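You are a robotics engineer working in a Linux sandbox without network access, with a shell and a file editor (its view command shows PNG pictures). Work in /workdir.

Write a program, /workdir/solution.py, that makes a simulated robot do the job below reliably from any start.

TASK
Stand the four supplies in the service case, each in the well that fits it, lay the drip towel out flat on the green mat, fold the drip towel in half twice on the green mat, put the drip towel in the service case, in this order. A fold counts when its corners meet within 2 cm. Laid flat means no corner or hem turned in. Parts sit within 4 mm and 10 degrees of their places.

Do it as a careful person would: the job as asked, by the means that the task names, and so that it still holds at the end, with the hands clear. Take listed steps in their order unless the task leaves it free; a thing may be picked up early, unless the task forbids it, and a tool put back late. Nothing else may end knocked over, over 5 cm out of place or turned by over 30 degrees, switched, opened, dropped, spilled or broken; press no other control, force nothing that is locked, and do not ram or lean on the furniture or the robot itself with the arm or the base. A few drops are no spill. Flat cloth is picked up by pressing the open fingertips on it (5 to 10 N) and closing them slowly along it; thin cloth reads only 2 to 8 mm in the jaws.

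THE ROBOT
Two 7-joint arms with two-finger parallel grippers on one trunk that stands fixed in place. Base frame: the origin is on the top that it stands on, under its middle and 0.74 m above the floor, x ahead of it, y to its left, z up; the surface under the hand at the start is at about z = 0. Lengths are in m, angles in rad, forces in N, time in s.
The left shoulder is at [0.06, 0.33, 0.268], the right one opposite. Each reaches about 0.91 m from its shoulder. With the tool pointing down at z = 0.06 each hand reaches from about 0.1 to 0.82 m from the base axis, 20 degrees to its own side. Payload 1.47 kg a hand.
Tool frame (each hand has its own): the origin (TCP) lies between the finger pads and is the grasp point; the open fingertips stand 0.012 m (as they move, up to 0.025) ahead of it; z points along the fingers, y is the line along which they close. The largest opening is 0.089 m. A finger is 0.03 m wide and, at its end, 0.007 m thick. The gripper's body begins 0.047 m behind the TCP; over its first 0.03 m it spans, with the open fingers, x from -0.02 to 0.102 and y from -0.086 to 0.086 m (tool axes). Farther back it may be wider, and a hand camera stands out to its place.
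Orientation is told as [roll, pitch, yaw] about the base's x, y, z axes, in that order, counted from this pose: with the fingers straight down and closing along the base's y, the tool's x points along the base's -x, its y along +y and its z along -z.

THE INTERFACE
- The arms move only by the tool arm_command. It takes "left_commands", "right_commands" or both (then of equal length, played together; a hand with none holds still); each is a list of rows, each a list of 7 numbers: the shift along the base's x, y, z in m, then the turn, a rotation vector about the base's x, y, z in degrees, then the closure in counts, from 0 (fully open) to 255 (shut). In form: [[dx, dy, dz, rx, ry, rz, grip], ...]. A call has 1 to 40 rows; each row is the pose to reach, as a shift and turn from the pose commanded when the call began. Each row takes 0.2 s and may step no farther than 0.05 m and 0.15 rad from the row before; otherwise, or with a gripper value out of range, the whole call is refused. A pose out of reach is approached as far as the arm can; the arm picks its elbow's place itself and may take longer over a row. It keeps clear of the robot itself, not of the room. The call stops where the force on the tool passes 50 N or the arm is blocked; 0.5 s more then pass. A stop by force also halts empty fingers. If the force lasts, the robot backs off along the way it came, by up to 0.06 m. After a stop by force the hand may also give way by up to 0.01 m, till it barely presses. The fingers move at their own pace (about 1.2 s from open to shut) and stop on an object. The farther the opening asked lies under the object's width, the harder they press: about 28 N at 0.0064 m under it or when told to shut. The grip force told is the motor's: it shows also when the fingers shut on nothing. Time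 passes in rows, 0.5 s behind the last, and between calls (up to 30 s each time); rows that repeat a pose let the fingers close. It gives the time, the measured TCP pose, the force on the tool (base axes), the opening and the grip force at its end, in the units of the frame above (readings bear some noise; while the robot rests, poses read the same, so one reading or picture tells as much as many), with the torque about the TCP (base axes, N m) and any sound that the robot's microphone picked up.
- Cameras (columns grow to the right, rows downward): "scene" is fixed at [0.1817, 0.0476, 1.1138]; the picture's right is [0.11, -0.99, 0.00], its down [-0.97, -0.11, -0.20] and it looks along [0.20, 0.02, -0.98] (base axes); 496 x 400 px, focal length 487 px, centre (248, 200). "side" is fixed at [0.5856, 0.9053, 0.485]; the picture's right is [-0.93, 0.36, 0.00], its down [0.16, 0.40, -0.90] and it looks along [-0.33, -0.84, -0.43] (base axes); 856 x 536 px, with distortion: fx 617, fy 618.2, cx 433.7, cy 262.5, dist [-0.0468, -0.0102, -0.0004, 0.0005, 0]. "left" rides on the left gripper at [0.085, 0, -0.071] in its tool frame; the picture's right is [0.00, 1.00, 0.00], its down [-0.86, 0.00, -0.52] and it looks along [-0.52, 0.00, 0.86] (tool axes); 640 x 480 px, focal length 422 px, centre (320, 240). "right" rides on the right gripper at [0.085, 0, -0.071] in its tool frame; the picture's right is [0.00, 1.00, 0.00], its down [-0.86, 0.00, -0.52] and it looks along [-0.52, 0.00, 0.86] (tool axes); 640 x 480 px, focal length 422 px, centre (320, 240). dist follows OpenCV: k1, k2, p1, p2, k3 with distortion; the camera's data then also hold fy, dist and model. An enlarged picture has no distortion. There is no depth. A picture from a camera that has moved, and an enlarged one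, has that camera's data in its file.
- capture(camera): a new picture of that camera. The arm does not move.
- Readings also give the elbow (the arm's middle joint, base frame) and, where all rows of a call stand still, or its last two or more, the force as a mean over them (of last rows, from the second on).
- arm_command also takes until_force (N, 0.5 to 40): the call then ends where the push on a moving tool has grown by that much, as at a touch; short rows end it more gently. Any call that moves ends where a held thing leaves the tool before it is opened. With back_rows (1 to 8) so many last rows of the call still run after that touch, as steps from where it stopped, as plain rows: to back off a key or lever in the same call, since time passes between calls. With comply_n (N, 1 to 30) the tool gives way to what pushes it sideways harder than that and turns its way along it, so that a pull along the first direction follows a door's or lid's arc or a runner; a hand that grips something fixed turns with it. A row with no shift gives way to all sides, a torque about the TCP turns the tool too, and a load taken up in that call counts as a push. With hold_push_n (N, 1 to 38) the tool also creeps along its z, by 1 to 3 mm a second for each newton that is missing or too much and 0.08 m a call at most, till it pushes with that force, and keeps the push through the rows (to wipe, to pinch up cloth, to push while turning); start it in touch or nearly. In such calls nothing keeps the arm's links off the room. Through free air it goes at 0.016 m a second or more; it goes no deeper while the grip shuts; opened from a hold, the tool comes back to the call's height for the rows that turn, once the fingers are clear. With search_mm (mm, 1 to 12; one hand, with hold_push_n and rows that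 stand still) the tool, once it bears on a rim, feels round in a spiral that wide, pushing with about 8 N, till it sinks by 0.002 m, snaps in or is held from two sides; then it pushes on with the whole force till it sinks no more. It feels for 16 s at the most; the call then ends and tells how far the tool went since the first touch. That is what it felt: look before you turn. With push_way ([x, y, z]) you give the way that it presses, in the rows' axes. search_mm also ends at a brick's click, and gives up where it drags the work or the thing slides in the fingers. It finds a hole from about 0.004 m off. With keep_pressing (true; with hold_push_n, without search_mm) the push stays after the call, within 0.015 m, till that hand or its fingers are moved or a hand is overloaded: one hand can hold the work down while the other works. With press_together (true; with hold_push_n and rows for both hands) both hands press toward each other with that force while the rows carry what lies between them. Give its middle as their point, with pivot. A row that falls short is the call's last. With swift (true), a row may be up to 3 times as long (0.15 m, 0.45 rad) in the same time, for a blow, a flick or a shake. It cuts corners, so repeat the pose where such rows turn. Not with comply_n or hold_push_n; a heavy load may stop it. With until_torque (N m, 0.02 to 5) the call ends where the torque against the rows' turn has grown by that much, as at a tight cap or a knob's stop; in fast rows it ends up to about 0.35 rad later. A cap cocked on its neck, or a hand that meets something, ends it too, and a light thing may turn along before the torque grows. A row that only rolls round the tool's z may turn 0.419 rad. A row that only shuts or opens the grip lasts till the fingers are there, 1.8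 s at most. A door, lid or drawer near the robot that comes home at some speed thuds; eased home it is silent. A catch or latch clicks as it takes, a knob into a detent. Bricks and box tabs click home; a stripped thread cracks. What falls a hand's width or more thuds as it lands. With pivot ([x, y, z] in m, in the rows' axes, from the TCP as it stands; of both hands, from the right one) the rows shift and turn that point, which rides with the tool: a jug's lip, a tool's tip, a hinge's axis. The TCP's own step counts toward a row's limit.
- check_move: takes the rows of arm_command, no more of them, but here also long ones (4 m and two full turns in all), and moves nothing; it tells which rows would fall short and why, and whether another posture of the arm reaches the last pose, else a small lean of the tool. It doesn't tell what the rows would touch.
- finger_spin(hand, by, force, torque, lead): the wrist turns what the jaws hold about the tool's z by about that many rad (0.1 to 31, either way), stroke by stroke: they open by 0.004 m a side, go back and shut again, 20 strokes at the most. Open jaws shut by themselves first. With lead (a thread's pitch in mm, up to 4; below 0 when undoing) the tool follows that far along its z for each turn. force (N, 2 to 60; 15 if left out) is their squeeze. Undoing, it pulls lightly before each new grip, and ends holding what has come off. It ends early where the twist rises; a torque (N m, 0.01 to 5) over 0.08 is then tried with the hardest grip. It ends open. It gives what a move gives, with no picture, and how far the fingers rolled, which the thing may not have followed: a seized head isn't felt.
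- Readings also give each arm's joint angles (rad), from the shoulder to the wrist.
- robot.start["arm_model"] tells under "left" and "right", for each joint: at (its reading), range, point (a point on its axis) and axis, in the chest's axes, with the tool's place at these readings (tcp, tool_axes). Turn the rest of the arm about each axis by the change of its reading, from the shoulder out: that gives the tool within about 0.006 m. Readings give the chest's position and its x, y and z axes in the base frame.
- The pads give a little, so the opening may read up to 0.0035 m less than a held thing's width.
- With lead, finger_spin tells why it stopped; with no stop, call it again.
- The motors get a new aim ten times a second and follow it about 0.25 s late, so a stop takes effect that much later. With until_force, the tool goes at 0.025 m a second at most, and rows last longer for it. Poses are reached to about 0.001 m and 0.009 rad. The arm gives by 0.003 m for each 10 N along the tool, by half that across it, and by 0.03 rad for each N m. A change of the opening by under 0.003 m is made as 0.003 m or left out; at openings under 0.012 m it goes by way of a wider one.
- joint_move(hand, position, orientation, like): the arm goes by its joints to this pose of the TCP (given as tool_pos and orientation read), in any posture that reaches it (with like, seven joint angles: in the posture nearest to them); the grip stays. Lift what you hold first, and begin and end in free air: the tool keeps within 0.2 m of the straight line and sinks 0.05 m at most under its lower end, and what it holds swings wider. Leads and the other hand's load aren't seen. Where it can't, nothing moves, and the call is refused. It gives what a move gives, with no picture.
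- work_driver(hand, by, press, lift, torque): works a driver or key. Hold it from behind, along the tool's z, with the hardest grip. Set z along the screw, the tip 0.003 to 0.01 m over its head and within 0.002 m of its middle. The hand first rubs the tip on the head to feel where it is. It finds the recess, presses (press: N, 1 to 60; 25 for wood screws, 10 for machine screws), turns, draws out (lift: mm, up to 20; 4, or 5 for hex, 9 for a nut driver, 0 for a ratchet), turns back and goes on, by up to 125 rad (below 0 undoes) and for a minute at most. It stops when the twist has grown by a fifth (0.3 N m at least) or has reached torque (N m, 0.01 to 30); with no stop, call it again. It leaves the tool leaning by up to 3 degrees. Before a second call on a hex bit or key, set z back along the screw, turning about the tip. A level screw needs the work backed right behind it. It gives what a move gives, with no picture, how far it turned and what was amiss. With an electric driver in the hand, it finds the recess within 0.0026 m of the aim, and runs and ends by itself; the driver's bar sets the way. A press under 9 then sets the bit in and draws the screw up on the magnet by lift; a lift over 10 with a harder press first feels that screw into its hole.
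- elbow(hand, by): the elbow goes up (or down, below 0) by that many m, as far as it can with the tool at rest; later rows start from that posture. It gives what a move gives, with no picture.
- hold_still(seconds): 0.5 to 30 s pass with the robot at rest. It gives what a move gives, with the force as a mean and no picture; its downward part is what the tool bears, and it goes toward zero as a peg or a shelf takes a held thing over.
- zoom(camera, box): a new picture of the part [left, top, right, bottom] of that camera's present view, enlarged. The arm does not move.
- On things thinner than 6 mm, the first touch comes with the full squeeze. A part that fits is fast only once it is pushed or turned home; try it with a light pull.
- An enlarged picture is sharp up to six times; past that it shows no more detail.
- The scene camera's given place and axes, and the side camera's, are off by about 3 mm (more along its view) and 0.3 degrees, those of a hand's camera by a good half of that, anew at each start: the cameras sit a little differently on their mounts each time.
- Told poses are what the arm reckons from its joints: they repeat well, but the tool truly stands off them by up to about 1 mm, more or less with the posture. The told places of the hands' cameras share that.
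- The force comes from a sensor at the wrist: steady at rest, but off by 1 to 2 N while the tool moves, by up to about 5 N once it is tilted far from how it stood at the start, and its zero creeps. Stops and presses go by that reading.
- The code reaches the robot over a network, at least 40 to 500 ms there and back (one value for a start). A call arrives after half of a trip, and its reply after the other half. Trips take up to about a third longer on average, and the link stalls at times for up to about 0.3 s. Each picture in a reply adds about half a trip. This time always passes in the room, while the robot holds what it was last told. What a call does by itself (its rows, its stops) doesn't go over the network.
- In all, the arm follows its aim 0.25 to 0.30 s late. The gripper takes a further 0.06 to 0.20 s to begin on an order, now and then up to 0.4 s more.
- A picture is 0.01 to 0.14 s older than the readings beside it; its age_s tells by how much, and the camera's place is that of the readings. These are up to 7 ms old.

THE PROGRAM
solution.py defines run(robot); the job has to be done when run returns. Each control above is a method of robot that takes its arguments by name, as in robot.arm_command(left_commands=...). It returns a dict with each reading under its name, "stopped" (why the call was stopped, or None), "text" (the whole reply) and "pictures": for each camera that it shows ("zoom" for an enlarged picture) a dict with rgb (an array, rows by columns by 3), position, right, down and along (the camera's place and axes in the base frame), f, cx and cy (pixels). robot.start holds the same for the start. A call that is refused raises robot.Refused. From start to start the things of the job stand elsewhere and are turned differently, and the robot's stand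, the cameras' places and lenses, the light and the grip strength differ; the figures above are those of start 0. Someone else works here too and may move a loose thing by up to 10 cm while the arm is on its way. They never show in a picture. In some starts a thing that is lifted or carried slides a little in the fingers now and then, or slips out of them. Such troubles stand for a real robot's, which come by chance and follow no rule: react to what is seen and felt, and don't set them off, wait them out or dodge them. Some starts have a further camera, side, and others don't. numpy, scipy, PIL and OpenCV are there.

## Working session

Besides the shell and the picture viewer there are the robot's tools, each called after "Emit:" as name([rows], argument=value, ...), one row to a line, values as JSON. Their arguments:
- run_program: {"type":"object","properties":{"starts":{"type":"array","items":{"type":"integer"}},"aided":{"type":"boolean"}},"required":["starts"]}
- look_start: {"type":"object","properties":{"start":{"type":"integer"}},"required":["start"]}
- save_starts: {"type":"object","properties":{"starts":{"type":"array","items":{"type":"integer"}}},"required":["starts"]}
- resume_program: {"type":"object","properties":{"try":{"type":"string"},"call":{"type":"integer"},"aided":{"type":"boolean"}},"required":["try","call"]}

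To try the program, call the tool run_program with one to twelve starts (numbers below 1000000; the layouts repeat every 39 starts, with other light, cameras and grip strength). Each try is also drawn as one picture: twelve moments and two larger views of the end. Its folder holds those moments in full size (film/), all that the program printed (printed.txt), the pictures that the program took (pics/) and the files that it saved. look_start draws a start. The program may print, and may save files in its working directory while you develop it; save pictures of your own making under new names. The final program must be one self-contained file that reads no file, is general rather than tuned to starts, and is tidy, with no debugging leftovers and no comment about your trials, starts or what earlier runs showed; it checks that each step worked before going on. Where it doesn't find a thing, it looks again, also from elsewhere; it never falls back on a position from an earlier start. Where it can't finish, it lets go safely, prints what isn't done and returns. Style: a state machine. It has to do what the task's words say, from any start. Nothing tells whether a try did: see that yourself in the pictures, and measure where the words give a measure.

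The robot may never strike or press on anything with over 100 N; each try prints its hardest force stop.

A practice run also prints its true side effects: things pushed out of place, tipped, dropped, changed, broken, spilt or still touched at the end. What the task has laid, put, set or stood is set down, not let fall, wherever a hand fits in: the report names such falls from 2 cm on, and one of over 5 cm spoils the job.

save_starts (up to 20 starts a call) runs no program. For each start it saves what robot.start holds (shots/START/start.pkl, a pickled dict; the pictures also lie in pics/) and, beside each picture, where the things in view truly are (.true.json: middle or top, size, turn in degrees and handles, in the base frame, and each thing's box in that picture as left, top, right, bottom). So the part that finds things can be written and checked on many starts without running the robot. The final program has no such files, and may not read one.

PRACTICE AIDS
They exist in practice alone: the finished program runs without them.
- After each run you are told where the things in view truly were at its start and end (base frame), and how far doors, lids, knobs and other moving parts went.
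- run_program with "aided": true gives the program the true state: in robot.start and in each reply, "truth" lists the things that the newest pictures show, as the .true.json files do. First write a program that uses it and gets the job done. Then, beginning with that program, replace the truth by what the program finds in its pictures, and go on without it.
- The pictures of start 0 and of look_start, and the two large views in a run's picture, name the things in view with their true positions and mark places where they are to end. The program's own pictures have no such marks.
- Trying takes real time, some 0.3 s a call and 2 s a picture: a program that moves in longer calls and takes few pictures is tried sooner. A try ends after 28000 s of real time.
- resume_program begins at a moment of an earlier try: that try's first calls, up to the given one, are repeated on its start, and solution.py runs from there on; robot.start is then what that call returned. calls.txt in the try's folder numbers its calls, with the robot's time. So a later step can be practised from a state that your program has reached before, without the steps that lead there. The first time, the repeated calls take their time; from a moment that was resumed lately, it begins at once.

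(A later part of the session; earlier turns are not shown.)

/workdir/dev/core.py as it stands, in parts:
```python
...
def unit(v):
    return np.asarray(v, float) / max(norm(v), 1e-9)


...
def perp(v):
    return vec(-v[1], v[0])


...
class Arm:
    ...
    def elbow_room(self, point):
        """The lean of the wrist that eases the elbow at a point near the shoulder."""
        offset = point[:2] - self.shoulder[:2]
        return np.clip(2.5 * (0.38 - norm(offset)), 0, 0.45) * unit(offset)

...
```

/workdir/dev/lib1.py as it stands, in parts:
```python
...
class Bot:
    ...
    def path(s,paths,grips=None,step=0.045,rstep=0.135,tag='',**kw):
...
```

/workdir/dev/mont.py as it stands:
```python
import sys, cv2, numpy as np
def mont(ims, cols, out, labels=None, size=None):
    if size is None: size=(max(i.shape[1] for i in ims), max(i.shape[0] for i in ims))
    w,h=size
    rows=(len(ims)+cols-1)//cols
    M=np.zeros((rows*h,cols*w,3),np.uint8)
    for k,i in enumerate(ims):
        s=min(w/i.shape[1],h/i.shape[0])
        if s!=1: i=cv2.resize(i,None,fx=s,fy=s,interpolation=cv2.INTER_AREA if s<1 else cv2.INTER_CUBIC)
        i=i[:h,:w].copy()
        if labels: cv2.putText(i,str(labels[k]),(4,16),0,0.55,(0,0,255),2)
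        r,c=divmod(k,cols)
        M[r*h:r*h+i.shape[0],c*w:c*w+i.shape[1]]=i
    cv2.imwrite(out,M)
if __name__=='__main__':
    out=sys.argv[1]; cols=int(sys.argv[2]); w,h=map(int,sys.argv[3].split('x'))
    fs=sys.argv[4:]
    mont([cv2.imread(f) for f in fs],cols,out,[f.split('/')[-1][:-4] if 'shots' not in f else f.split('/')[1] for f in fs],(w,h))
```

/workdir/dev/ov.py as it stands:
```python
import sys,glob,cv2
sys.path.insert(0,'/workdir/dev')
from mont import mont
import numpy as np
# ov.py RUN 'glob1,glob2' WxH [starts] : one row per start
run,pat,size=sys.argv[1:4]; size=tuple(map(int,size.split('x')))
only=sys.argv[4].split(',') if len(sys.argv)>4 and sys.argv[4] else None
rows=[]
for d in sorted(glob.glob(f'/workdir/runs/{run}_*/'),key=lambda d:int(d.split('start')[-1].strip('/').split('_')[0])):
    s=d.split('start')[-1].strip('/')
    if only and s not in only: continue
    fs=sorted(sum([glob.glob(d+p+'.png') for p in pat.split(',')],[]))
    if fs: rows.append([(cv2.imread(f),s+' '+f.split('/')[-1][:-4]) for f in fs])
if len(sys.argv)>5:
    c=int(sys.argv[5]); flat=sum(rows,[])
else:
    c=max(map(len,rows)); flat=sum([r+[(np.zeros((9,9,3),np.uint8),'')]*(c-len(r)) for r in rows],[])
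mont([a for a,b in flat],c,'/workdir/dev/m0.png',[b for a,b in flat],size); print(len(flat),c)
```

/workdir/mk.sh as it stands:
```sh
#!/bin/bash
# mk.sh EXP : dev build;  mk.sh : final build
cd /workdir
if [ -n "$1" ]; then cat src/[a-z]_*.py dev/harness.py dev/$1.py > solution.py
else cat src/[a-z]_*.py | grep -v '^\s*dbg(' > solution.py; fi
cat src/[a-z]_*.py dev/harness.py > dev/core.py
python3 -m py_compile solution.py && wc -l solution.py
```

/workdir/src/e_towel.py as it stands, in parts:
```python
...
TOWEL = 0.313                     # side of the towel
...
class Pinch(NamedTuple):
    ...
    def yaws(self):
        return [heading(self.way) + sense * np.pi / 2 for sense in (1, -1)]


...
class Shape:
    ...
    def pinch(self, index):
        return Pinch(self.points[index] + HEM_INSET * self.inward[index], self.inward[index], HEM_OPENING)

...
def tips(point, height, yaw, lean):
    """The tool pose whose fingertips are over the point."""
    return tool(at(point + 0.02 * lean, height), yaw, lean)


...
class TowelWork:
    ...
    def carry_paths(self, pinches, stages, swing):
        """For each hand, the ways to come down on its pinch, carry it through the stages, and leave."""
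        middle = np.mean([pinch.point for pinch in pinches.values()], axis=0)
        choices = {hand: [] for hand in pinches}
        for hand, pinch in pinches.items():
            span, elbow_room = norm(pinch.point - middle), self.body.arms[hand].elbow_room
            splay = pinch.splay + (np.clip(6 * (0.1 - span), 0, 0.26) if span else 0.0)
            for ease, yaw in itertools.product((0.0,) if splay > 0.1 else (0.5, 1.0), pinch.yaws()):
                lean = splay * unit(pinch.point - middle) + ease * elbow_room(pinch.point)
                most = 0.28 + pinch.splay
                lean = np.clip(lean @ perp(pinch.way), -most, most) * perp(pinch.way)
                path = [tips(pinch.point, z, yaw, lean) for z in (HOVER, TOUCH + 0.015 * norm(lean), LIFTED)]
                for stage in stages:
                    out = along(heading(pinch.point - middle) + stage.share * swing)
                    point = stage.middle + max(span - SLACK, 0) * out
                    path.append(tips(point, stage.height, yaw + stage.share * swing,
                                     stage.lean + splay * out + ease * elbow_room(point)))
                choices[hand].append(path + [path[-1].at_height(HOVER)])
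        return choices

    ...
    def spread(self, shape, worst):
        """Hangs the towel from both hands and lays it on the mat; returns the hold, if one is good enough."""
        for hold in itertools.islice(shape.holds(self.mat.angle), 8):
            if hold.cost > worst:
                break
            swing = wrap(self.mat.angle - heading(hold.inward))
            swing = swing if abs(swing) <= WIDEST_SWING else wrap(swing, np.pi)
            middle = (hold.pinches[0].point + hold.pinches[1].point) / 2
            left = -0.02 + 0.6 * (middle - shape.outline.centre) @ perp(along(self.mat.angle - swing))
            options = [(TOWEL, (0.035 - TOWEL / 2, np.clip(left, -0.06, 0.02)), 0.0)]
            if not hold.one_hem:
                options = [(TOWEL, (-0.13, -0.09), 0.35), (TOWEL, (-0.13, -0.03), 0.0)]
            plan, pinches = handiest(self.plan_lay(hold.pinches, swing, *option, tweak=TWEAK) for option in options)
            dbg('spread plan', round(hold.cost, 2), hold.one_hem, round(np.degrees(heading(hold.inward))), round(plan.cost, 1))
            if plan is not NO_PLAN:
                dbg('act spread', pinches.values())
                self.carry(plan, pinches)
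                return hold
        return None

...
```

```bash
cd /workdir/dev; sed -i 's/^core.dbg=.*/core.dbg=lambda t,*a:(COST.append(a[0]) if t=="enter" else print(t,*a) if t=="spread plan" and os.environ.get("D") else None)/' t5.py; D=1 python3 t5.py 0 2>&1 | cut -c1-220 | head -60
```

```text
     right 0 row 24/27 at [ 0.261 -0.138  0.033] {'q4max': 1001.0, 'elbowz': 0.2} crowd 0
     right 1 row 23/27 at [ 0.261 -0.138  0.05 ] {'q4': 0.4, 'q4max': 1002.0, 'col0': 0.5} crowd 0
   found {'left': 12, 'right': 0}
     right 1 row 23/27 at [ 0.238 -0.082  0.05 ] {'q4': 0.2, 'q4max': 1001.6, 'col0': 0.2} crowd 0
   found {'left': 12, 'right': 2}
   best gap (np.float64(0.014233822601402879), np.int64(2), 0, 0) n ok 12
   balls (np.int64(4), np.int64(7)) 27
spread plan 2.45 False -167 1000.0
     right 0 row 23/27 at [ 0.258 -0.134  0.05 ] {'q4': 0.4, 'q4max': 1002.2, 'col0': 0.6} crowd 0
     right 1 row 23/27 at [ 0.258 -0.134  0.05 ] {'q4': 0.4, 'q4max': 1002.2, 'col0': 0.5} crowd 0
   found {'left': 12, 'right': 0}
     right 1 row 23/27 at [ 0.237 -0.077  0.05 ] {'q4max': 1001.3, 'back': 0.4} crowd 0
   found {'left': 12, 'right': 1}
   best gap (np.float64(-0.005323921536504406), np.int64(2), 0, 0) n ok 0
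   balls (np.int64(4), np.int64(7)) 27
spread plan 2.51 False -175 1000.0
     right 0 row 23/27 at [ 0.259 -0.13   0.05 ] {'q4': 0.4, 'q4max': 1002.1, 'col0': 0.5} crowd 0
     right 1 row 23/27 at [ 0.259 -0.13   0.05 ] {'q4': 0.4, 'q4max': 1002.1, 'col0': 0.5} crowd 0
   found {'left': 12, 'right': 0}
     right 1 row 23/27 at [ 0.239 -0.073  0.05 ] {'q4': 0.3, 'q4max': 1001.8, 'col0': 0.3} crowd 0
   found {'left': 12, 'right': 1}
   best gap (np.float64(0.006599781429013615), np.int64(2), 0, 0) n ok 6
   balls (np.int64(3), np.int64(3)) 27
spread plan 2.57 False -161 1000.0
     right 0 row 23/27 at [ 0.256 -0.124  0.05 ] {'q4': 0.4, 'q4max': 1002.1, 'col0': 0.5} crowd 0
     right 1 row 23/27 at [ 0.256 -0.124  0.05 ] {'q4': 0.4, 'q4max': 1002.1, 'col0': 0.5} crowd 0
   found {'left': 12, 'right': 0}
     right 1 row 23/27 at [ 0.238 -0.067  0.05 ] {'q4': 0.3, 'q4max': 1001.7, 'col0': 0.3} crowd 0
   found {'left': 12, 'right': 1}
   best gap (np.float64(-0.013941213886165968), np.int64(2), 0, 0) n ok 0
   balls (np.int64(4), np.int64(7)) 27
spread plan 2.64 False -170 1000.0
     right 1 row 23/27 at [ 0.258 -0.121  0.05 ] {'q4max': 1001.1, 'back': 0.8} crowd 0
   found {'left': 12, 'right': 1}
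   best gap (np.float64(-0.010455220707878195), np.int64(2), 0, 0) n ok 0
   balls (np.int64(3), np.int64(3)) 27
     right 1 row 23/27 at [ 0.241 -0.065  0.05 ] {'q4max': 0.8, 'back': 1001.1} crowd 0
   found {'left': 12, 'right': 2}
   best gap (np.float64(-0.01045522319042326), np.int64(2), 0, 0) n ok 0
   balls (np.int64(3), np.int64(3)) 27
spread plan 2.67 False -153 1000.0
     right 0 row 23/27 at [ 0.256 -0.132  0.05 ] {'q4': 0.5, 'q4max': 1002.3, 'col0': 0.6} crowd 0
     right 1 row 23/27 at [ 0.256 -0.132  0.05 ] {'q4': 0.4, 'q4max': 1002.3, 'col0': 0.6} crowd 0
   found {'left': 12, 'right': 0}
     right 0 row 23/27 at [ 0.235 -0.074  0.05 ] {'q1': 1001.5, 'q4max': 1001.2, 'back': 0.8} crowd 0
     right 1 row 23/27 at [ 0.235 -0.074  0.05 ] {'q4': 0.2, 'q4max': 1001.6, 'col0': 0.2} crowd 0
   found {'left': 12, 'right': 0}
spread plan 3.36 False 175 1000.0
     right 1 row 23/27 at [ 0.26  -0.121  0.05 ] {'q3': 0.2, 'q4': 0.2, 'q4max': 1001.6, 'col0': 0.2} crowd 0
   found {'left': 12, 'right': 1}
   best gap (np.float64(-0.0018024087773709646), np.int64(1), 0, 0) n ok 0
   balls (np.int64(3), np.int64(3)) 27
     right 1 row 26/28 at [ 0.243 -0.065  0.082] {'q1': 1001.5, 'q4max': 0.9, 'back': 1001.8, 'miss': 1000.0} crowd 0
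   found {'left': 12, 'right': 2}
   best gap (np.float64(-0.001802370781663544), np.int64(1), 0, 0) n ok 0
   balls (np.int64(3), np.int64(3)) 28
spread plan 3.43 False -138 1000.0
     right 1 row 23/27 at [ 0.265 -0.144  0.05 ] {'q4': 0.2, 'q4max': 1001.7, 'col0': 0.3} crowd 0
   found {'left': 12, 'right': 2}
   best gap (np.float64(0.031193072965059104), np.int64(1), 0, 0) n ok 12
```

```bash
cd /workdir; python3 - <<'EOF'
s=open('src/e_towel.py').read()
s=s.replace('''            for ease, yaw in itertools.product((0.0,) if splay > 0.1 else (0.5, 1.0), pinch.yaws()):
                lean = splay * unit(pinch.point - middle) + ease * elbow_room(pinch.point)
''','''            narrow = splay > 0.1
            for ease, yaw in itertools.product((0.5, 1.0), pinch.yaws()):
                lean = splay * unit(pinch.point - middle) + (not narrow) * ease * elbow_room(pinch.point)
''')
s=s.replace('''                    path.append(tips(point, stage.height, yaw + stage.share * swing,
                                     stage.lean + splay * out + ease * elbow_room(point)))
''','''                    room = ease * elbow_room(point)
                    room = 2 * (room @ perp(out)) * perp(out) if narrow else room
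                    path.append(tips(point, stage.height, yaw + stage.share * swing, stage.lean + splay * out + room))
''')
s=s.replace("options = [(TOWEL, (-0.13, -0.09), 0.35), (TOWEL, (-0.13, -0.03), 0.0)]","options = [(TOWEL, (-0.11, -0.08), 0.35), (TOWEL, (-0.1, -0.01), 0.0)]")
open('src/e_towel.py','w').write(s)
EOF
./mk.sh exp16; cd dev; (python3 t5.py 0 1 2 5 & python3 t5.py 20 6 13 4; wait) 2>&1 | cut -c1-300
```

```text
1315 solution.py
0 cal 0.6/1s | draw 1.1/4s end[-0.129 -0.098] | spV 1.0/2s | spread 2.5/2s | f1 0.5/2s | f2 1.7/2s
20 cal 0.8/1s | draw 0.7/4s end[-0.08  -0.099] | spV 5.5/7s | spread 4.0/2s | f1 0.6/2s | f2 1.9/1s
1 cal 1.1/1s | draw 1.5/3s end[-0.121 -0.098] | spV 1.5/8s | spread 4.7/3s | f1 0.7/1s | f2 4.3/2s
6 cal 0.6/1s | draw 0.7/4s end[-0.129 -0.098] | spV 1.0/2s | spread 2.6/5s | f1 0.5/1s | f2 1.8/1s
13 cal 0.8/1s | draw 1.3/2s end[-0.124 -0.095] | spV 1.6/8s | spread 2.5/2s | f1 0.6/2s | f2 2.3/2s
2 cal 0.6/1s | draw 1.1/3s end[-0.126 -0.096] | spV 1.8/11s | spread 1.7/2s | f1 0.5/1s | f2 1.7/1s
4 cal 0.6/1s | draw 0.7/4s end[-0.129 -0.098] | spV 1.0/2s | spread 2.8/4s | f1 0.5/1s | f2 2.4/1s
5 cal 0.8/1s | draw 4.2/2s end[-0.13  -0.099] | spV 1.9/6s | spread 1.9/3s | f1 0.5/1s | f2 1.8/1s
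```

Emit:
run_program(starts=[0,1,2,3,4,5,6,7,8,20,13,26], aided=true)

```text
start 0: the program ran to its end; ended at 355 s after 118 calls; force stops 0; side effects: none; picture: runs/024_start0/film.png
truly, at the start (base frame, m): service case middle [0.318, 0.353, 0.015], turned -75.0 degrees; inhibitor bottle middle [0.541, 0.398, 0.04], turned 104.0 degrees; dye dropper middle [0.529, 0.448, 0.036], turned 104.0 degrees; test strip tub middle [0.568, 0.288, 0.032], turned 104.0 degrees; power bridge middle [0.555, 0.343, 0.024], turned 154.0 degrees; drip towel middle [0.413, -0.248, 0.019], its own corners [[0.484, -0.247, 0.001], [0.403, -0.164, 0.001], [0.355, -0.176, 0.001], [0.382, -0.396, 0.002]], 29% lying open; green mat top [0.37, 0.015, 0.0], turned -90.0 degrees; service case top [0.342, 0.359, 0.004], turned -75.0 degrees; brown supply tray middle [0.548, 0.371, 0.005], turned 104.0 degrees; fan nut middle [0.488, 0.52, 0.012], turned -90.0 degrees; fan nut middle [0.446, 0.52, 0.012], turned -90.0 degrees; fan nut middle [0.404, 0.52, 0.012], turned -90.0 degrees; fan nut middle [0.362, 0.52, 0.012], turned -90.0 degrees; finger guard middle [0.51, 0.645, 0.008], turned 95.0 degrees; fan hub middle [0.298, 0.52, 0.014], turned 90.0 degrees; radiator fan middle [0.345, 0.635, 0.013], turned 94.0 degrees
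truly, at the end (base frame, m): service case middle [0.318, 0.353, 0.015], turned -75.0 degrees; inhibitor bottle middle [0.541, 0.398, 0.04], turned 104.0 degrees; dye dropper middle [0.529, 0.448, 0.036], turned 104.0 degrees; test strip tub middle [0.568, 0.288, 0.032], turned 104.0 degrees; power bridge middle [0.555, 0.343, 0.024], turned 154.0 degrees; drip towel middle [0.376, -0.021, 0.003], its own corners [[0.528, 0.141, 0.007], [0.25, 0.069, 0.002], [0.29, -0.141, 0.003], [0.534, -0.173, 0.001]], 92% lying open; green mat top [0.37, 0.015, 0.0], turned -90.0 degrees; service case top [0.342, 0.359, 0.004], turned -75.0 degrees

start 1: the program ran to its end; ended at 396 s after 144 calls; force stops 0; side effects: none; picture: runs/024_start1/film.png
truly, at the start (base frame, m): service case middle [0.297, 0.148, 0.015], turned 117.0 degrees; inhibitor bottle middle [0.552, 0.167, 0.04], turned 99.0 degrees; dye dropper middle [0.545, 0.218, 0.036], turned 99.0 degrees; test strip tub middle [0.569, 0.055, 0.032], turned 99.0 degrees; power bridge middle [0.561, 0.112, 0.024], turned 149.0 degrees; drip towel middle [0.468, -0.461, 0.019], its own corners [[0.523, -0.518, 0.003], [0.503, -0.407, 0.001], [0.443, -0.357, 0.003], [0.333, -0.539, 0.001]], 28% lying open; green mat top [0.37, -0.185, 0.0], turned -90.0 degrees; service case top [0.275, 0.137, 0.004], turned 117.0 degrees; brown supply tray middle [0.557, 0.139, 0.005], turned 99.0 degrees; fan nut middle [0.362, 0.32, 0.012], turned -90.0 degrees; fan nut middle [0.404, 0.32, 0.012], turned -90.0 degrees; fan nut middle [0.446, 0.32, 0.012], turned -90.0 degrees; fan hub middle [0.298, 0.32, 0.014], turned 90.0 degrees; fan nut middle [0.488, 0.32, 0.012], turned -90.0 degrees
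truly, at the end (base frame, m): service case middle [0.297, 0.148, 0.015], turned 117.0 degrees; inhibitor bottle middle [0.552, 0.167, 0.04], turned 99.0 degrees; dye dropper middle [0.545, 0.218, 0.036], turned 99.0 degrees; test strip tub middle [0.569, 0.055, 0.032], turned 99.0 degrees; power bridge middle [0.561, 0.112, 0.024], turned 149.0 degrees; drip towel middle [0.401, -0.19, 0.005], its own corners [[0.466, -0.275, 0.002], [0.464, -0.273, 0.004], [0.449, -0.26, 0.001], [0.465, -0.273, 0.001]], 25% lying open; green mat top [0.37, -0.185, 0.0], turned -90.0 degrees; service case top [0.275, 0.137, 0.004], turned 117.0 degrees; brown supply tray middle [0.557, 0.139, 0.005], turned 99.0 degrees

start 2: the program ran to its end; ended at 320 s after 127 calls; force stops 0; side effects: drip towel is still touched; picture: runs/024_start2/film.png
truly, at the start (base frame, m): service case middle [0.29, 0.319, 0.015], turned 76.0 degrees; inhibitor bottle middle [0.55, 0.309, 0.04], turned 96.0 degrees; dye dropper middle [0.544, 0.361, 0.036], turned 96.0 degrees; test strip tub middle [0.561, 0.197, 0.032], turned 96.0 degrees; power bridge middle [0.555, 0.253, 0.024], turned 146.0 degrees; drip towel middle [0.427, -0.332, 0.018], its own corners [[0.493, -0.332, 0.001], [0.421, -0.263, 0.001], [0.376, -0.252, 0.001], [0.389, -0.46, 0.002]], 27% lying open; green mat top [0.37, -0.035, 0.0], turned -90.0 degrees; service case top [0.266, 0.325, 0.004], turned 76.0 degrees; brown supply tray middle [0.552, 0.281, 0.005], turned 96.0 degrees; fan nut middle [0.446, 0.47, 0.012], turned -90.0 degrees; fan nut middle [0.404, 0.47, 0.012], turned -90.0 degrees; fan nut middle [0.488, 0.47, 0.012], turned -90.0 degrees; fan nut middle [0.362, 0.47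, 0.012], turned -90.0 degrees; fan hub middle [0.298, 0.47, 0.014], turned 90.0 degrees; radiator fan middle [0.345, 0.585, 0.013], turned 94.0 degrees; finger guard middle [0.51, 0.595, 0.008], turned 95.0 degrees
truly, at the end (base frame, m): service case middle [0.29, 0.319, 0.015], turned 76.0 degrees; inhibitor bottle middle [0.55, 0.309, 0.04], turned 96.0 degrees; dye dropper middle [0.544, 0.361, 0.036], turned 96.0 degrees; test strip tub middle [0.561, 0.197, 0.032], turned 96.0 degrees; power bridge middle [0.555, 0.253, 0.024], turned 146.0 degrees; drip towel middle [0.355, -0.057, 0.011], its own corners [[0.407, 0.1, 0.001], [0.422, -0.206, 0.001], [0.421, -0.209, 0.003], [0.406, 0.097, 0.003]], 46% lying open; green mat top [0.37, -0.035, 0.0], turned -90.0 degrees; service case top [0.266, 0.325, 0.004], turned 76.0 degrees; brown supply tray middle [0.552, 0.281, 0.005], turned 96.0 degrees

start 3: the program ran to its end; ended at 125 s after 57 calls; force stops 0; side effects: none; picture: runs/024_start3/film.png
truly, at the start (base frame, m): service case middle [0.355, 0.29, 0.015], turned 90.0 degrees; inhibitor bottle middle [0.544, 0.329, 0.04], turned 87.0 degrees; dye dropper middle [0.548, 0.38, 0.036], turned 87.0 degrees; test strip tub middle [0.538, 0.216, 0.032], turned 87.0 degrees; power bridge middle [0.541, 0.273, 0.024], turned 137.0 degrees; drip towel middle [0.438, -0.34, 0.019], its own corners [[0.513, -0.349, 0.001], [0.444, -0.267, 0.001], [0.37, -0.248, 0.001], [0.362, -0.46, 0.001]], 28% lying open; green mat top [0.37, -0.035, 0.0], turned -90.0 degrees; service case top [0.331, 0.29, 0.004], turned 90.0 degrees; brown supply tray middle [0.543, 0.301, 0.005], turned 87.0 degrees; fan nut middle [0.446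, 0.47, 0.012], turned -90.0 degrees; fan nut middle [0.488, 0.47, 0.012], turned -90.0 degrees; fan nut middle [0.404, 0.47, 0.012], turned -90.0 degrees; fan nut middle [0.362, 0.47, 0.012], turned -90.0 degrees; fan hub middle [0.298, 0.47, 0.014], turned 90.0 degrees; radiator fan middle [0.345, 0.585, 0.013], turned 94.0 degrees; finger guard middle [0.51, 0.595, 0.008], turned 95.0 degrees
truly, at the end (base frame, m): service case middle [0.355, 0.29, 0.015], turned 90.0 degrees; inhibitor bottle middle [0.544, 0.329, 0.04], turned 87.0 degrees; dye dropper middle [0.548, 0.38, 0.036], turned 87.0 degrees; test strip tub middle [0.538, 0.216, 0.032], turned 87.0 degrees; power bridge middle [0.541, 0.273, 0.024], turned 137.0 degrees; drip towel middle [0.357, -0.115, 0.016], its own corners [[0.407, -0.118, 0.001], [0.486, -0.122, 0.006], [0.309, -0.103, 0.001], [0.294, -0.156, 0.001]], 29% lying open; green mat top [0.37, -0.035, 0.0], turned -90.0 degrees; service case top [0.331, 0.29, 0.004], turned 90.0 degrees

start 4: the program ran to its end; ended at 298 s after 108 calls; force stops 0; side effects: none; picture: runs/024_start4/film.png
truly, at the start (base frame, m): service case middle [0.332, 0.338, 0.015], turned -152.0 degrees; inhibitor bottle middle [0.541, 0.366, 0.04], turned 95.0 degrees; dye dropper middle [0.536, 0.418, 0.036], turned 95.0 degrees; test strip tub middle [0.55, 0.253, 0.032], turned 95.0 degrees; power bridge middle [0.546, 0.31, 0.024], turned 145.0 degrees; drip towel middle [0.405, -0.298, 0.02], its own corners [[0.458, -0.345, 0.001], [0.438, -0.245, 0.001], [0.395, -0.196, 0.001], [0.272, -0.372, 0.001]], 27% lying open; green mat top [0.37, 0.015, 0.0], turned -90.0 degrees; service case top [0.343, 0.316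, 0.004], turned -152.0 degrees; brown supply tray middle [0.543, 0.338, 0.005], turned 95.0 degrees; fan nut middle [0.404, 0.52, 0.012], turned -90.0 degrees; fan nut middle [0.446, 0.52, 0.012], turned -90.0 degrees; fan nut middle [0.362, 0.52, 0.012], turned -90.0 degrees; fan nut middle [0.488, 0.52, 0.012], turned -90.0 degrees; fan hub middle [0.298, 0.52, 0.014], turned 90.0 degrees; radiator fan middle [0.345, 0.635, 0.013], turned 94.0 degrees
truly, at the end (base frame, m): service case middle [0.332, 0.338, 0.015], turned -152.0 degrees; inhibitor bottle middle [0.541, 0.366, 0.04], turned 95.0 degrees; dye dropper middle [0.536, 0.418, 0.036], turned 95.0 degrees; test strip tub middle [0.55, 0.253, 0.032], turned 95.0 degrees; power bridge middle [0.546, 0.31, 0.024], turned 145.0 degrees; drip towel middle [0.381, 0.014, 0.003], its own corners [[0.517, 0.185, 0.001], [0.548, -0.127, 0.001], [0.237, -0.143, 0.003], [0.215, 0.129, 0.001]], 93% lying open; green mat top [0.37, 0.015, 0.0], turned -90.0 degrees; service case top [0.343, 0.316, 0.004], turned -152.0 degrees; brown supply tray middle [0.543, 0.338, 0.005], turned 95.0 degrees

start 5: the program ran to its end; ended at 308 s after 114 calls; force stops 0; side effects: none; picture: runs/024_start5/film.png
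truly, at the start (base frame, m): service case middle [0.355, 0.39, 0.015], turned 90.0 degrees; inhibitor bottle middle [0.565, 0.437, 0.04], turned 92.0 degrees; dye dropper middle [0.563, 0.489, 0.036], turned 92.0 degrees; test strip tub middle [0.569, 0.324, 0.032], turned 92.0 degrees; power bridge middle [0.567, 0.381, 0.024], turned 142.0 degrees; drip towel middle [0.423, -0.249, 0.018], its own corners [[0.495, -0.252, 0.001], [0.419, -0.181, 0.001], [0.374, -0.168, 0.001], [0.338, -0.386, 0.001]], 30% lying open; green mat top [0.37, 0.065, 0.0], turned -90.0 degrees; service case top [0.331, 0.39, 0.004], turned 90.0 degrees; brown supply tray middle [0.566, 0.409, 0.005], turned 92.0 degrees; fan nut middle [0.362, 0.57, 0.012], turned -90.0 degrees; fan nut middle [0.404, 0.57, 0.012], turned -90.0 degrees; fan hub middle [0.298, 0.57, 0.014], turned 90.0 degrees; fan nut middle [0.446, 0.57, 0.012], turned -90.0 degrees; fan nut middle [0.488, 0.57, 0.012], turned -90.0 degrees
truly, at the end (base frame, m): service case middle [0.355, 0.39, 0.015], turned 90.0 degrees; inhibitor bottle middle [0.565, 0.437, 0.04], turned 92.0 degrees; dye dropper middle [0.563, 0.489, 0.036], turned 92.0 degrees; test strip tub middle [0.569, 0.324, 0.032], turned 92.0 degrees; power bridge middle [0.567, 0.381, 0.024], turned 142.0 degrees; drip towel middle [0.38, 0.039, 0.007], its own corners [[0.392, -0.015, 0.001], [0.225, -0.096, 0.001], [0.476, -0.003, 0.003], [0.514, 0.216, 0.001]], 66% lying open; green mat top [0.37, 0.065, 0.0], turned -90.0 degrees; service case top [0.331, 0.39, 0.004], turned 90.0 degrees

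start 6: the program ran to its end; ended at 316 s after 116 calls; force stops 0; side effects: none; picture: runs/024_start6/film.png
truly, at the start (base frame, m): service case middle [0.331, 0.337, 0.015], turned 78.0 degrees; inhibitor bottle middle [0.548, 0.366, 0.04], turned 80.0 degrees; dye dropper middle [0.557, 0.417, 0.036], turned 80.0 degrees; test strip tub middle [0.529, 0.254, 0.032], turned 80.0 degrees; power bridge middle [0.539, 0.31, 0.024], turned 130.0 degrees; drip towel middle [0.398, -0.267, 0.02], its own corners [[0.468, -0.282, 0.001], [0.403, -0.196, 0.001], [0.37, -0.17, 0.001], [0.31, -0.383, 0.004]], 28% lying open; green mat top [0.37, 0.015, 0.0], turned -90.0 degrees; service case top [0.307, 0.342, 0.004], turned 78.0 degrees; brown supply tray middle [0.543, 0.338, 0.005], turned 80.0 degrees; fan nut middle [0.404, 0.52, 0.012], turned -90.0 degrees; fan nut middle [0.362, 0.52, 0.012], turned -90.0 degrees; fan nut middle [0.446, 0.52, 0.012], turned -90.0 degrees; fan hub middle [0.298, 0.52, 0.014], turned 90.0 degrees; fan nut middle [0.488, 0.52, 0.012], turned -90.0 degrees
truly, at the end (base frame, m): service case middle [0.331, 0.337, 0.015], turned 78.0 degrees; inhibitor bottle middle [0.548, 0.366, 0.04], turned 80.0 degrees; dye dropper middle [0.557, 0.417, 0.036], turned 80.0 degrees; test strip tub middle [0.529, 0.254, 0.032], turned 80.0 degrees; power bridge middle [0.539, 0.31, 0.024], turned 130.0 degrees; drip towel middle [0.382, 0.021, 0.002], its own corners [[0.55, -0.128, 0.001], [0.297, -0.073, 0.004], [0.211, 0.156, 0.001], [0.523, 0.186, 0.004]], 95% lying open; green mat top [0.37, 0.015, 0.0], turned -90.0 degrees; service case top [0.307, 0.342, 0.004], turned 78.0 degrees; brown supply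 tray middle [0.543, 0.338, 0.005], turned 80.0 degrees

start 7: the program ran to its end; ended at 325 s after 116 calls; force stops 0; side effects: none; picture: runs/024_start7/film.png
truly, at the start (base frame, m): service case middle [0.355, 0.39, 0.015], turned 90.0 degrees; inhibitor bottle middle [0.548, 0.437, 0.04], turned 99.0 degrees; dye dropper middle [0.54, 0.488, 0.036], turned 99.0 degrees; test strip tub middle [0.567, 0.325, 0.032], turned 99.0 degrees; power bridge middle [0.557, 0.382, 0.024], turned 149.0 degrees; drip towel middle [0.47, -0.244, 0.019], its own corners [[0.535, -0.249, 0.001], [0.468, -0.167, 0.001], [0.426, -0.16, 0.001], [0.395, -0.387, 0.001]], 28% lying open; green mat top [0.37, 0.065, 0.0], turned -90.0 degrees; service case top [0.331, 0.39, 0.004], turned 90.0 degrees; brown supply tray middle [0.553, 0.409, 0.005], turned 99.0 degrees; fan nut middle [0.404, 0.57, 0.012], turned -90.0 degrees; fan nut middle [0.446, 0.57, 0.012], turned -90.0 degrees; fan nut middle [0.362, 0.57, 0.012], turned -90.0 degrees; fan nut middle [0.488, 0.57, 0.012], turned -90.0 degrees; fan hub middle [0.298, 0.57, 0.014], turned 90.0 degrees
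truly, at the end (base frame, m): service case middle [0.355, 0.39, 0.015], turned 90.0 degrees; inhibitor bottle middle [0.548, 0.437, 0.04], turned 99.0 degrees; dye dropper middle [0.54, 0.488, 0.036], turned 99.0 degrees; test strip tub middle [0.567, 0.325, 0.032], turned 99.0 degrees; power bridge middle [0.557, 0.382, 0.024], turned 149.0 degrees; drip towel middle [0.373, 0.008, 0.008], its own corners [[0.199, 0.029, 0.003], [0.485, 0.058, 0.003], [0.509, 0.155, 0.011], [0.381, 0.007, 0.001]], 36% lying open; green mat top [0.37, 0.065, 0.0], turned -90.0 degrees; service case top [0.331, 0.39, 0.004], turned 90.0 degrees

start 8: the program ran to its end; ended at 303 s after 119 calls; force stops 0; side effects: none; picture: runs/024_start8/film.png
truly, at the start (base frame, m): service case middle [0.355, 0.34, 0.015], turned 90.0 degrees; inhibitor bottle middle [0.569, 0.374, 0.04], turned 92.0 degrees; dye dropper middle [0.567, 0.426, 0.036], turned 92.0 degrees; test strip tub middle [0.573, 0.261, 0.032], turned 92.0 degrees; power bridge middle [0.571, 0.318, 0.024], turned 142.0 degrees; drip towel middle [0.407, -0.294, 0.02], its own corners [[0.46, -0.341, 0.001], [0.435, -0.236, 0.001], [0.395, -0.198, 0.001], [0.277, -0.39, 0.002]], 30% lying open; green mat top [0.37, 0.015, 0.0], turned -90.0 degrees; service case top [0.331, 0.34, 0.004], turned 90.0 degrees; brown supply tray middle [0.57, 0.346, 0.005], turned 92.0 degrees; fan nut middle [0.446, 0.52, 0.012], turned -90.0 degrees; fan nut middle [0.404, 0.52, 0.012], turned -90.0 degrees; fan nut middle [0.488, 0.52, 0.012], turned -90.0 degrees; fan nut middle [0.362, 0.52, 0.012], turned -90.0 degrees; fan hub middle [0.298, 0.52, 0.014], turned 90.0 degrees; radiator fan middle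 [0.345, 0.635, 0.013], turned 94.0 degrees; finger guard middle [0.51, 0.645, 0.008], turned 95.0 degrees
truly, at the end (base frame, m): service case middle [0.355, 0.34, 0.015], turned 90.0 degrees; inhibitor bottle middle [0.569, 0.374, 0.04], turned 92.0 degrees; dye dropper middle [0.567, 0.426, 0.036], turned 92.0 degrees; test strip tub middle [0.573, 0.261, 0.032], turned 92.0 degrees; power bridge middle [0.571, 0.318, 0.024], turned 142.0 degrees; drip towel middle [0.377, -0.003, 0.003], its own corners [[0.223, 0.145, 0.001], [0.268, -0.054, 0.001], [0.534, -0.132, 0.001], [0.519, 0.139, 0.011]], 87% lying open; green mat top [0.37, 0.015, 0.0], turned -90.0 degrees; service case top [0.331, 0.34, 0.004], turned 90.0 degrees

start 20: the program ran to its end; ended at 300 s after 116 calls; force stops 0; side effects: none; picture: runs/024_start20/film.png
truly, at the start (base frame, m): service case middle [0.305, 0.39, 0.015], turned 90.0 degrees; inhibitor bottle middle [0.515, 0.445, 0.04], turned 94.0 degrees; dye dropper middle [0.511, 0.496, 0.036], turned 94.0 degrees; test strip tub middle [0.523, 0.332, 0.032], turned 94.0 degrees; power bridge middle [0.519, 0.389, 0.024], turned 144.0 degrees; drip towel middle [0.386, -0.212, 0.02], its own corners [[0.445, -0.252, 0.001], [0.422, -0.15, 0.001], [0.391, -0.121, 0.001], [0.248, -0.287, 0.001]], 28% lying open; green mat top [0.32, 0.065, 0.0], turned -90.0 degrees; service case top [0.281, 0.39, 0.004], turned 90.0 degrees; brown supply tray middle [0.517, 0.417, 0.005], turned 94.0 degrees; fan nut middle [0.438, 0.57, 0.012], turned -90.0 degrees; fan nut middle [0.396, 0.57, 0.012], turned -90.0 degrees; fan nut middle [0.354, 0.57, 0.012], turned -90.0 degrees; fan nut middle [0.312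, 0.57, 0.012], turned -90.0 degrees; finger guard middle [0.46, 0.695, 0.008], turned 95.0 degrees; fan hub middle [0.248, 0.57, 0.014], turned 90.0 degrees; radiator fan middle [0.295, 0.685, 0.013], turned 94.0 degrees
truly, at the end (base frame, m): service case middle [0.305, 0.39, 0.015], turned 90.0 degrees; inhibitor bottle middle [0.515, 0.445, 0.04], turned 94.0 degrees; dye dropper middle [0.511, 0.496, 0.036], turned 94.0 degrees; test strip tub middle [0.523, 0.332, 0.032], turned 94.0 degrees; power bridge middle [0.519, 0.389, 0.024], turned 144.0 degrees; drip towel middle [0.364, 0.04, 0.003], its own corners [[0.513, 0.201, 0.001], [0.199, 0.177, 0.001], [0.23, -0.021, 0.001], [0.52, -0.111, 0.001]], 87% lying open; green mat top [0.32, 0.065, 0.0], turned -90.0 degrees; service case top [0.281, 0.39, 0.004], turned 90.0 degrees

start 13: the program ran to its end; ended at 340 s after 134 calls; force stops 0; side effects: none; picture: runs/024_start13/film.png
truly, at the start (base frame, m): service case middle [0.306, 0.233, 0.015], turned -42.0 degrees; inhibitor bottle middle [0.517, 0.286, 0.04], turned 92.0 degrees; dye dropper middle [0.515, 0.338, 0.036], turned 92.0 degrees; test strip tub middle [0.522, 0.173, 0.032], turned 92.0 degrees; power bridge middle [0.52, 0.23, 0.024], turned 142.0 degrees; drip towel middle [0.485, -0.406, 0.02], its own corners [[0.554, -0.45, 0.001], [0.522, -0.35, 0.001], [0.476, -0.311, 0.001], [0.343, -0.461, 0.001]], 24% lying open; green mat top [0.37, -0.085, 0.0], turned -90.0 degrees; service case top [0.322, 0.251, 0.004], turned -42.0 degrees; brown supply tray middle [0.518, 0.258, 0.005], turned 92.0 degrees; fan nut middle [0.362, 0.42, 0.012], turned -90.0 degrees; fan nut middle [0.404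, 0.42, 0.012], turned -90.0 degrees
truly, at the end (base frame, m): service case middle [0.306, 0.233, 0.015], turned -42.0 degrees; inhibitor bottle middle [0.517, 0.286, 0.04], turned 92.0 degrees; dye dropper middle [0.515, 0.338, 0.036], turned 92.0 degrees; test strip tub middle [0.522, 0.173, 0.032], turned 92.0 degrees; power bridge middle [0.52, 0.23, 0.024], turned 142.0 degrees; drip towel middle [0.409, -0.086, 0.006], its own corners [[0.478, -0.005, 0.01], [0.459, -0.01, 0.001], [0.481, -0.007, 0.002], [0.481, -0.008, 0.006]], 25% lying open; green mat top [0.37, -0.085, 0.0], turned -90.0 degrees; service case top [0.322, 0.251, 0.004], turned -42.0 degrees; brown supply tray middle [0.518, 0.258, 0.005], turned 92.0 degrees

start 26: the program ran to its end; ended at 356 s after 115 calls; force stops 0; side effects: none; picture: runs/024_start26/film.png
truly, at the start (base frame, m): service case middle [0.266, 0.156, 0.015], turned 101.0 degrees; inhibitor bottle middle [0.507, 0.196, 0.04], turned 90.0 degrees; dye dropper middle [0.507, 0.248, 0.036], turned 90.0 degrees; test strip tub middle [0.507, 0.083, 0.032], turned 90.0 degrees; power bridge middle [0.507, 0.14, 0.024], turned 140.0 degrees; drip towel middle [0.431, -0.493, 0.019], its own corners [[0.491, -0.537, 0.001], [0.455, -0.426, 0.001], [0.402, -0.398, 0.001], [0.347, -0.609, 0.002]], 27% lying open; green mat top [0.37, -0.185, 0.0], turned -90.0 degrees; service case top [0.242, 0.151, 0.004], turned 101.0 degrees; brown supply tray middle [0.507, 0.168, 0.005], turned 90.0 degrees; fan nut middle [0.362, 0.32, 0.012], turned -90.0 degrees; fan nut middle [0.404, 0.32, 0.012], turned -90.0 degrees; fan nut middle [0.446, 0.32, 0.012], turned -90.0 degrees; fan hub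 middle [0.298, 0.32, 0.014], turned 90.0 degrees; fan nut middle [0.488, 0.32, 0.012], turned -90.0 degrees; radiator fan middle [0.345, 0.435, 0.013], turned 94.0 degrees
truly, at the end (base frame, m): service case middle [0.266, 0.156, 0.015], turned 101.0 degrees; inhibitor bottle middle [0.507, 0.196, 0.04], turned 90.0 degrees; dye dropper middle [0.507, 0.248, 0.036], turned 90.0 degrees; test strip tub middle [0.507, 0.083, 0.032], turned 90.0 degrees; power bridge middle [0.507, 0.14, 0.024], turned 140.0 degrees; drip towel middle [0.337, -0.204, 0.005], its own corners [[0.425, -0.388, 0.005], [0.25, -0.283, 0.002], [0.247, -0.172, 0.008], [0.481, -0.105, 0.001]], 68% lying open; green mat top [0.37, -0.185, 0.0], turned -90.0 degrees; service case top [0.242, 0.151, 0.004], turned 101.0 degrees; brown supply tray middle [0.507, 0.168, 0.005], turned 90.0 degrees
```

```bash
cd /workdir; for S in 0 1 2 3 4 5 6 7 8 20 13 26; do echo "== $S $(grep variant runs/024_start$S/log.txt)"; grep -E "^(towel|spread plan|act|SETBACK|fold|Trace|.*Error)" runs/024_start$S/log.txt | awk '/^towel/{printf "%s ",$2; next} /^spread plan/{printf "[%s %s %s %s] ",$3,substr($4,1,1),$5,$6; next} /^act/{printf "%s; ",$2; next} {printf "<%s> ",substr($0,1,90)}'; echo; done; grep -h -E "^(calib|mat )" runs/024_start{0,1,2,3,4,20}/log.txt | cut -c1-250; python3 dev/ov.py 024 'o0*' 240x180
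```

```text
== 0 variant 0
0.29 draw; 0.36 draw; 0.49 draw; 0.41 [3.82 F -124 1000.0] [3.95 F -120 1000.0] [4.11 F -106 6.0] spread; 0.56 [1.27 T -121 1000.0] [1.37 T -125 1000.0] draw; 0.54 [0.99 T -86 1000.0] [1.13 T -75 1000.0] [1.21 T -87 1000.0] [1.33 T -77 5.5] spread; 0.92 end; 
== 1 variant 1
0.28 draw; 0.46 draw; 0.48 draw; 0.38 [4.64 F 8 1000.0] draw; 0.44 [5.04 F -81 3.1] spread; 0.64 [1.55 F -122 1000.0] [1.76 F -118 1000.0] [1.77 F -123 1000.0] [1.84 F -110 1000.0] [1.96 F -103 1000.0] [2.1 T -149 1.7] spread; 0.96 fold; <fold1 0.52 top 0.014 z [1, 3, 2, 1] d [6, 312, 3, 316, 318, 310] [[441, -43], [442, -49], > fold2; <fold2 0.25 top 0.023 z [2, 4, 1, 1] d [3, 20, 21, 2, 23, 1] [[466, -275], [464, -273], [44> 
== 2 variant 2
0.27 draw; 0.53 [1.11 T -61 1000.0] [1.82 T -66 6.5] spread; 0.74 [0.27 T 98 1000.0] [0.38 T 97 1000.0] [0.43 T 98 1000.0] [0.49 T 98 1000.0] [0.53 T 98 1000.0] [0.59 T 98 1000.0] [0.69 T 97 1000.0] [1.5 F 116 2.6] spread; 0.91 [0.39 T -87 5.5] spread; 0.86 [0.01 T -88 1000.0] [0.14 T -88 1000.0] [0.14 T -88 3.0] spread; 0.97 fold; <fold1 0.52 top 0.009 z [1, 1, 2, 3] d [315, 4, 317, 2, 319, 313] [[448, 101], [443, -214],> fold2; <Traceback (most recent call last):> 
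== 3 variant 3
0.28 draw; <SETBACK the right arm cannot go there> <SETBACK no posture reaches the place> <SETBACK no posture reaches the place> <SETBACK no posture reaches the place> <SETBACK no posture reaches the place> <SETBACK no posture reaches the place> 
== 4 variant 0
0.27 draw; 0.36 draw; 0.46 [3.12 F -138 1.3] spread; <SETBACK the left arm cannot go there> 0.46 [3.62 F -138 1.0] spread; 0.65 [1.12 T -54 1000.0] [1.5 F -97 1000.0] [1.53 F -86 2.2] spread; 0.88 [1.73 T -125 1000.0] [1.83 T -36 2.6] spread; 0.93 end; 
== 5 variant 1
0.3 draw; 0.4 draw; 0.58 [0.54 T 123 1000.0] [0.79 T 119 1000.0] [1.05 T 118 1000.0] [1.07 T 119 1000.0] [1.11 T 123 1000.0] [2.17 T 123 1000.0] [2.73 F 114 1000.0] [2.8 F -162 0.5] spread; 0.47 draw; 0.54 [2.0 F -101 1000.0] [2.16 F -106 1000.0] [2.76 T -72 1000.0] [2.83 F -96 1000.0] [2.88 F -109 1.5] spread; 0.77 draw; 0.66 end; 
== 6 variant 2
0.28 draw; 0.41 draw; 0.45 draw; 0.6 [2.12 F -124 1000.0] [2.38 F -149 0.5] spread; 0.82 [0.06 T -117 1000.0] [0.17 T -116 1000.0] [0.2 T -117 1000.0] [0.28 T -116 1000.0] [0.31 T -117 1000.0] [0.34 T -117 1000.0] [0.42 T -116 1000.0] [0.42 T -116 1000.0] draw; 0.48 [0.4 T 108 1000.0] [0.58 T 109 1000.0] [0.7 T 108 4.9] spread; 0.95 end; 
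== 7 variant 3
0.28 draw; 0.28 draw; 0.47 [2.72 T -58 1000.0] [3.07 T -59 4.9] spread; 0.72 [1.92 T 84 7.4] spread; 0.82 draw; 0.47 draw; 0.36 end; 
== 8 variant 0
0.3 draw; 0.44 draw; 0.44 [1.7 T -80 6.2] spread; 0.9 [0.26 T -85 2.6] spread; 0.83 [0.49 T -94 1000.0] [0.68 T -94 1.8] spread; 0.91 [0.53 T 86 1000.0] [0.55 T 87 1000.0] [0.79 T 87 1000.0] [0.87 T 86 1000.0] [0.89 T 86 1000.0] [0.89 T 86 7.4] spread; 0.87 end; 
== 20 variant 1
0.28 draw; 0.55 [1.96 T -121 1000.0] [1.96 T -57 1.9] spread; 0.83 [0.19 T 95 1000.0] [0.33 T 95 1000.0] [0.33 T 95 1000.0] [0.65 T 94 1000.0] [0.74 T 95 1000.0] [0.8 T 94 1000.0] [0.82 T 95 1000.0] [0.97 T 94 1000.0] draw; 0.47 draw; 0.48 [0.58 T -92 4.1] spread; 0.87 [0.01 T -87 1000.0] [0.15 T -87 1000.0] [0.15 T -87 2.4] spread; <SETBACK the right hand did not arrive> 0.87 end; 
== 13 variant 2
0.24 draw; 0.54 [2.51 F -108 1000.0] [2.56 F -123 1000.0] [2.6 F -114 1000.0] draw; 0.58 [0.45 T -74 4.7] spread; 0.94 [0.12 T -87 1000.0] [0.33 T -87 1000.0] [0.34 T -87 2.0] spread; 0.95 [0.08 T -91 1000.0] [0.18 T -91 3.0] spread; 0.98 fold; <fold1 0.51 top 0.019 z [4, 3, 1, 2] d [312, 6, 315, 3, 317, 310] [[446, -266], [447, 46], > fold2; <fold2 0.25 top 0.034 z [10, 1, 2, 6] d [20, 22, 1, 4, 4, 22] [[478, -5], [459, -10], [481,> 
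== 26 variant 3
0.27 draw; 0.33 draw; 0.4 [3.86 F -110 1000.0] draw; 0.36 draw; 0.34 draw; 0.39 [3.0 T -156 2.9] spread; 0.68 end; 
calib [ 0.371  0.014 -0.002  0.419  0.419  0.001 -0.001 -0.005 -0.001  0.006 -0.002  0.001  0.     0.001 -0.001  0.004 -0.001] [108, 72, 0, 108, 91, 13] 0.37926283821877477
mat Square(centre=array([0.371, 0.014]), angle=np.float64(-0.0016413042661964298), size=array([0.419, 0.419])) [0.37, 0.015, 0.0]
calib [ 0.368 -0.185  0.002  0.42   0.42   0.     0.     0.001  0.001 -0.    -0.     0.    -0.    -0.     0.    -0.001 -0.   ] [104, 94, 16, 106, 76, 0] 0.23936241465607938
mat Square(centre=array([ 0.368, -0.185]), angle=np.float64(0.0016329291972918658), size=array([0.42, 0.42])) [0.37, -0.185, 0.0]
calib [ 0.371 -0.036  0.004  0.417  0.416 -0.002 -0.     0.002 -0.001 -0.008  0.005 -0.     0.001  0.004 -0.004  0.004 -0.   ] [115, 78, 22, 116, 95, 18] 0.8319777009223759
mat Square(centre=array([ 0.371, -0.036]), angle=np.float64(0.0035513596091135825), size=array([0.417, 0.416])) [0.37, -0.035, 0.0]
calib [ 0.369 -0.036  0.002  0.418  0.417 -0.002  0.     0.002 -0.001 -0.004  0.005 -0.001  0.003  0.     0.002 -0.004  0.001] [108, 77, 0, 116, 58, 19] 0.4207515945405203
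mat Square(centre=array([ 0.369, -0.036]), angle=np.float64(0.0015295613973160642), size=array([0.418, 0.417])) [0.37, -0.035, 0.0]
calib [ 0.371  0.015 -0.001  0.419  0.419 -0.     0.001  0.003  0.     0.002 -0.003  0.003 -0.     0.    -0.001  0.004 -0.001] [109, 90, 7, 102, 71, 0] 0.39730995918088735
mat Square(centre=array([0.371, 0.015]), angle=np.float64(-0.0007539375847478585), size=array([0.419, 0.419])) [0.37, 0.015, 0.0]
calib [ 0.32   0.065  0.     0.419  0.419 -0.002  0.001 -0.002  0.001 -0.001  0.002 -0.002 -0.002  0.    -0.001 -0.003  0.002] [113, 76, 21, 110, 86, 9] 0.38126968110660786
mat Square(centre=array([0.32 , 0.065]), angle=np.float64(0.0004619184273253019), size=array([0.419, 0.419])) [0.32, 0.065, 0.0]
96 8
```

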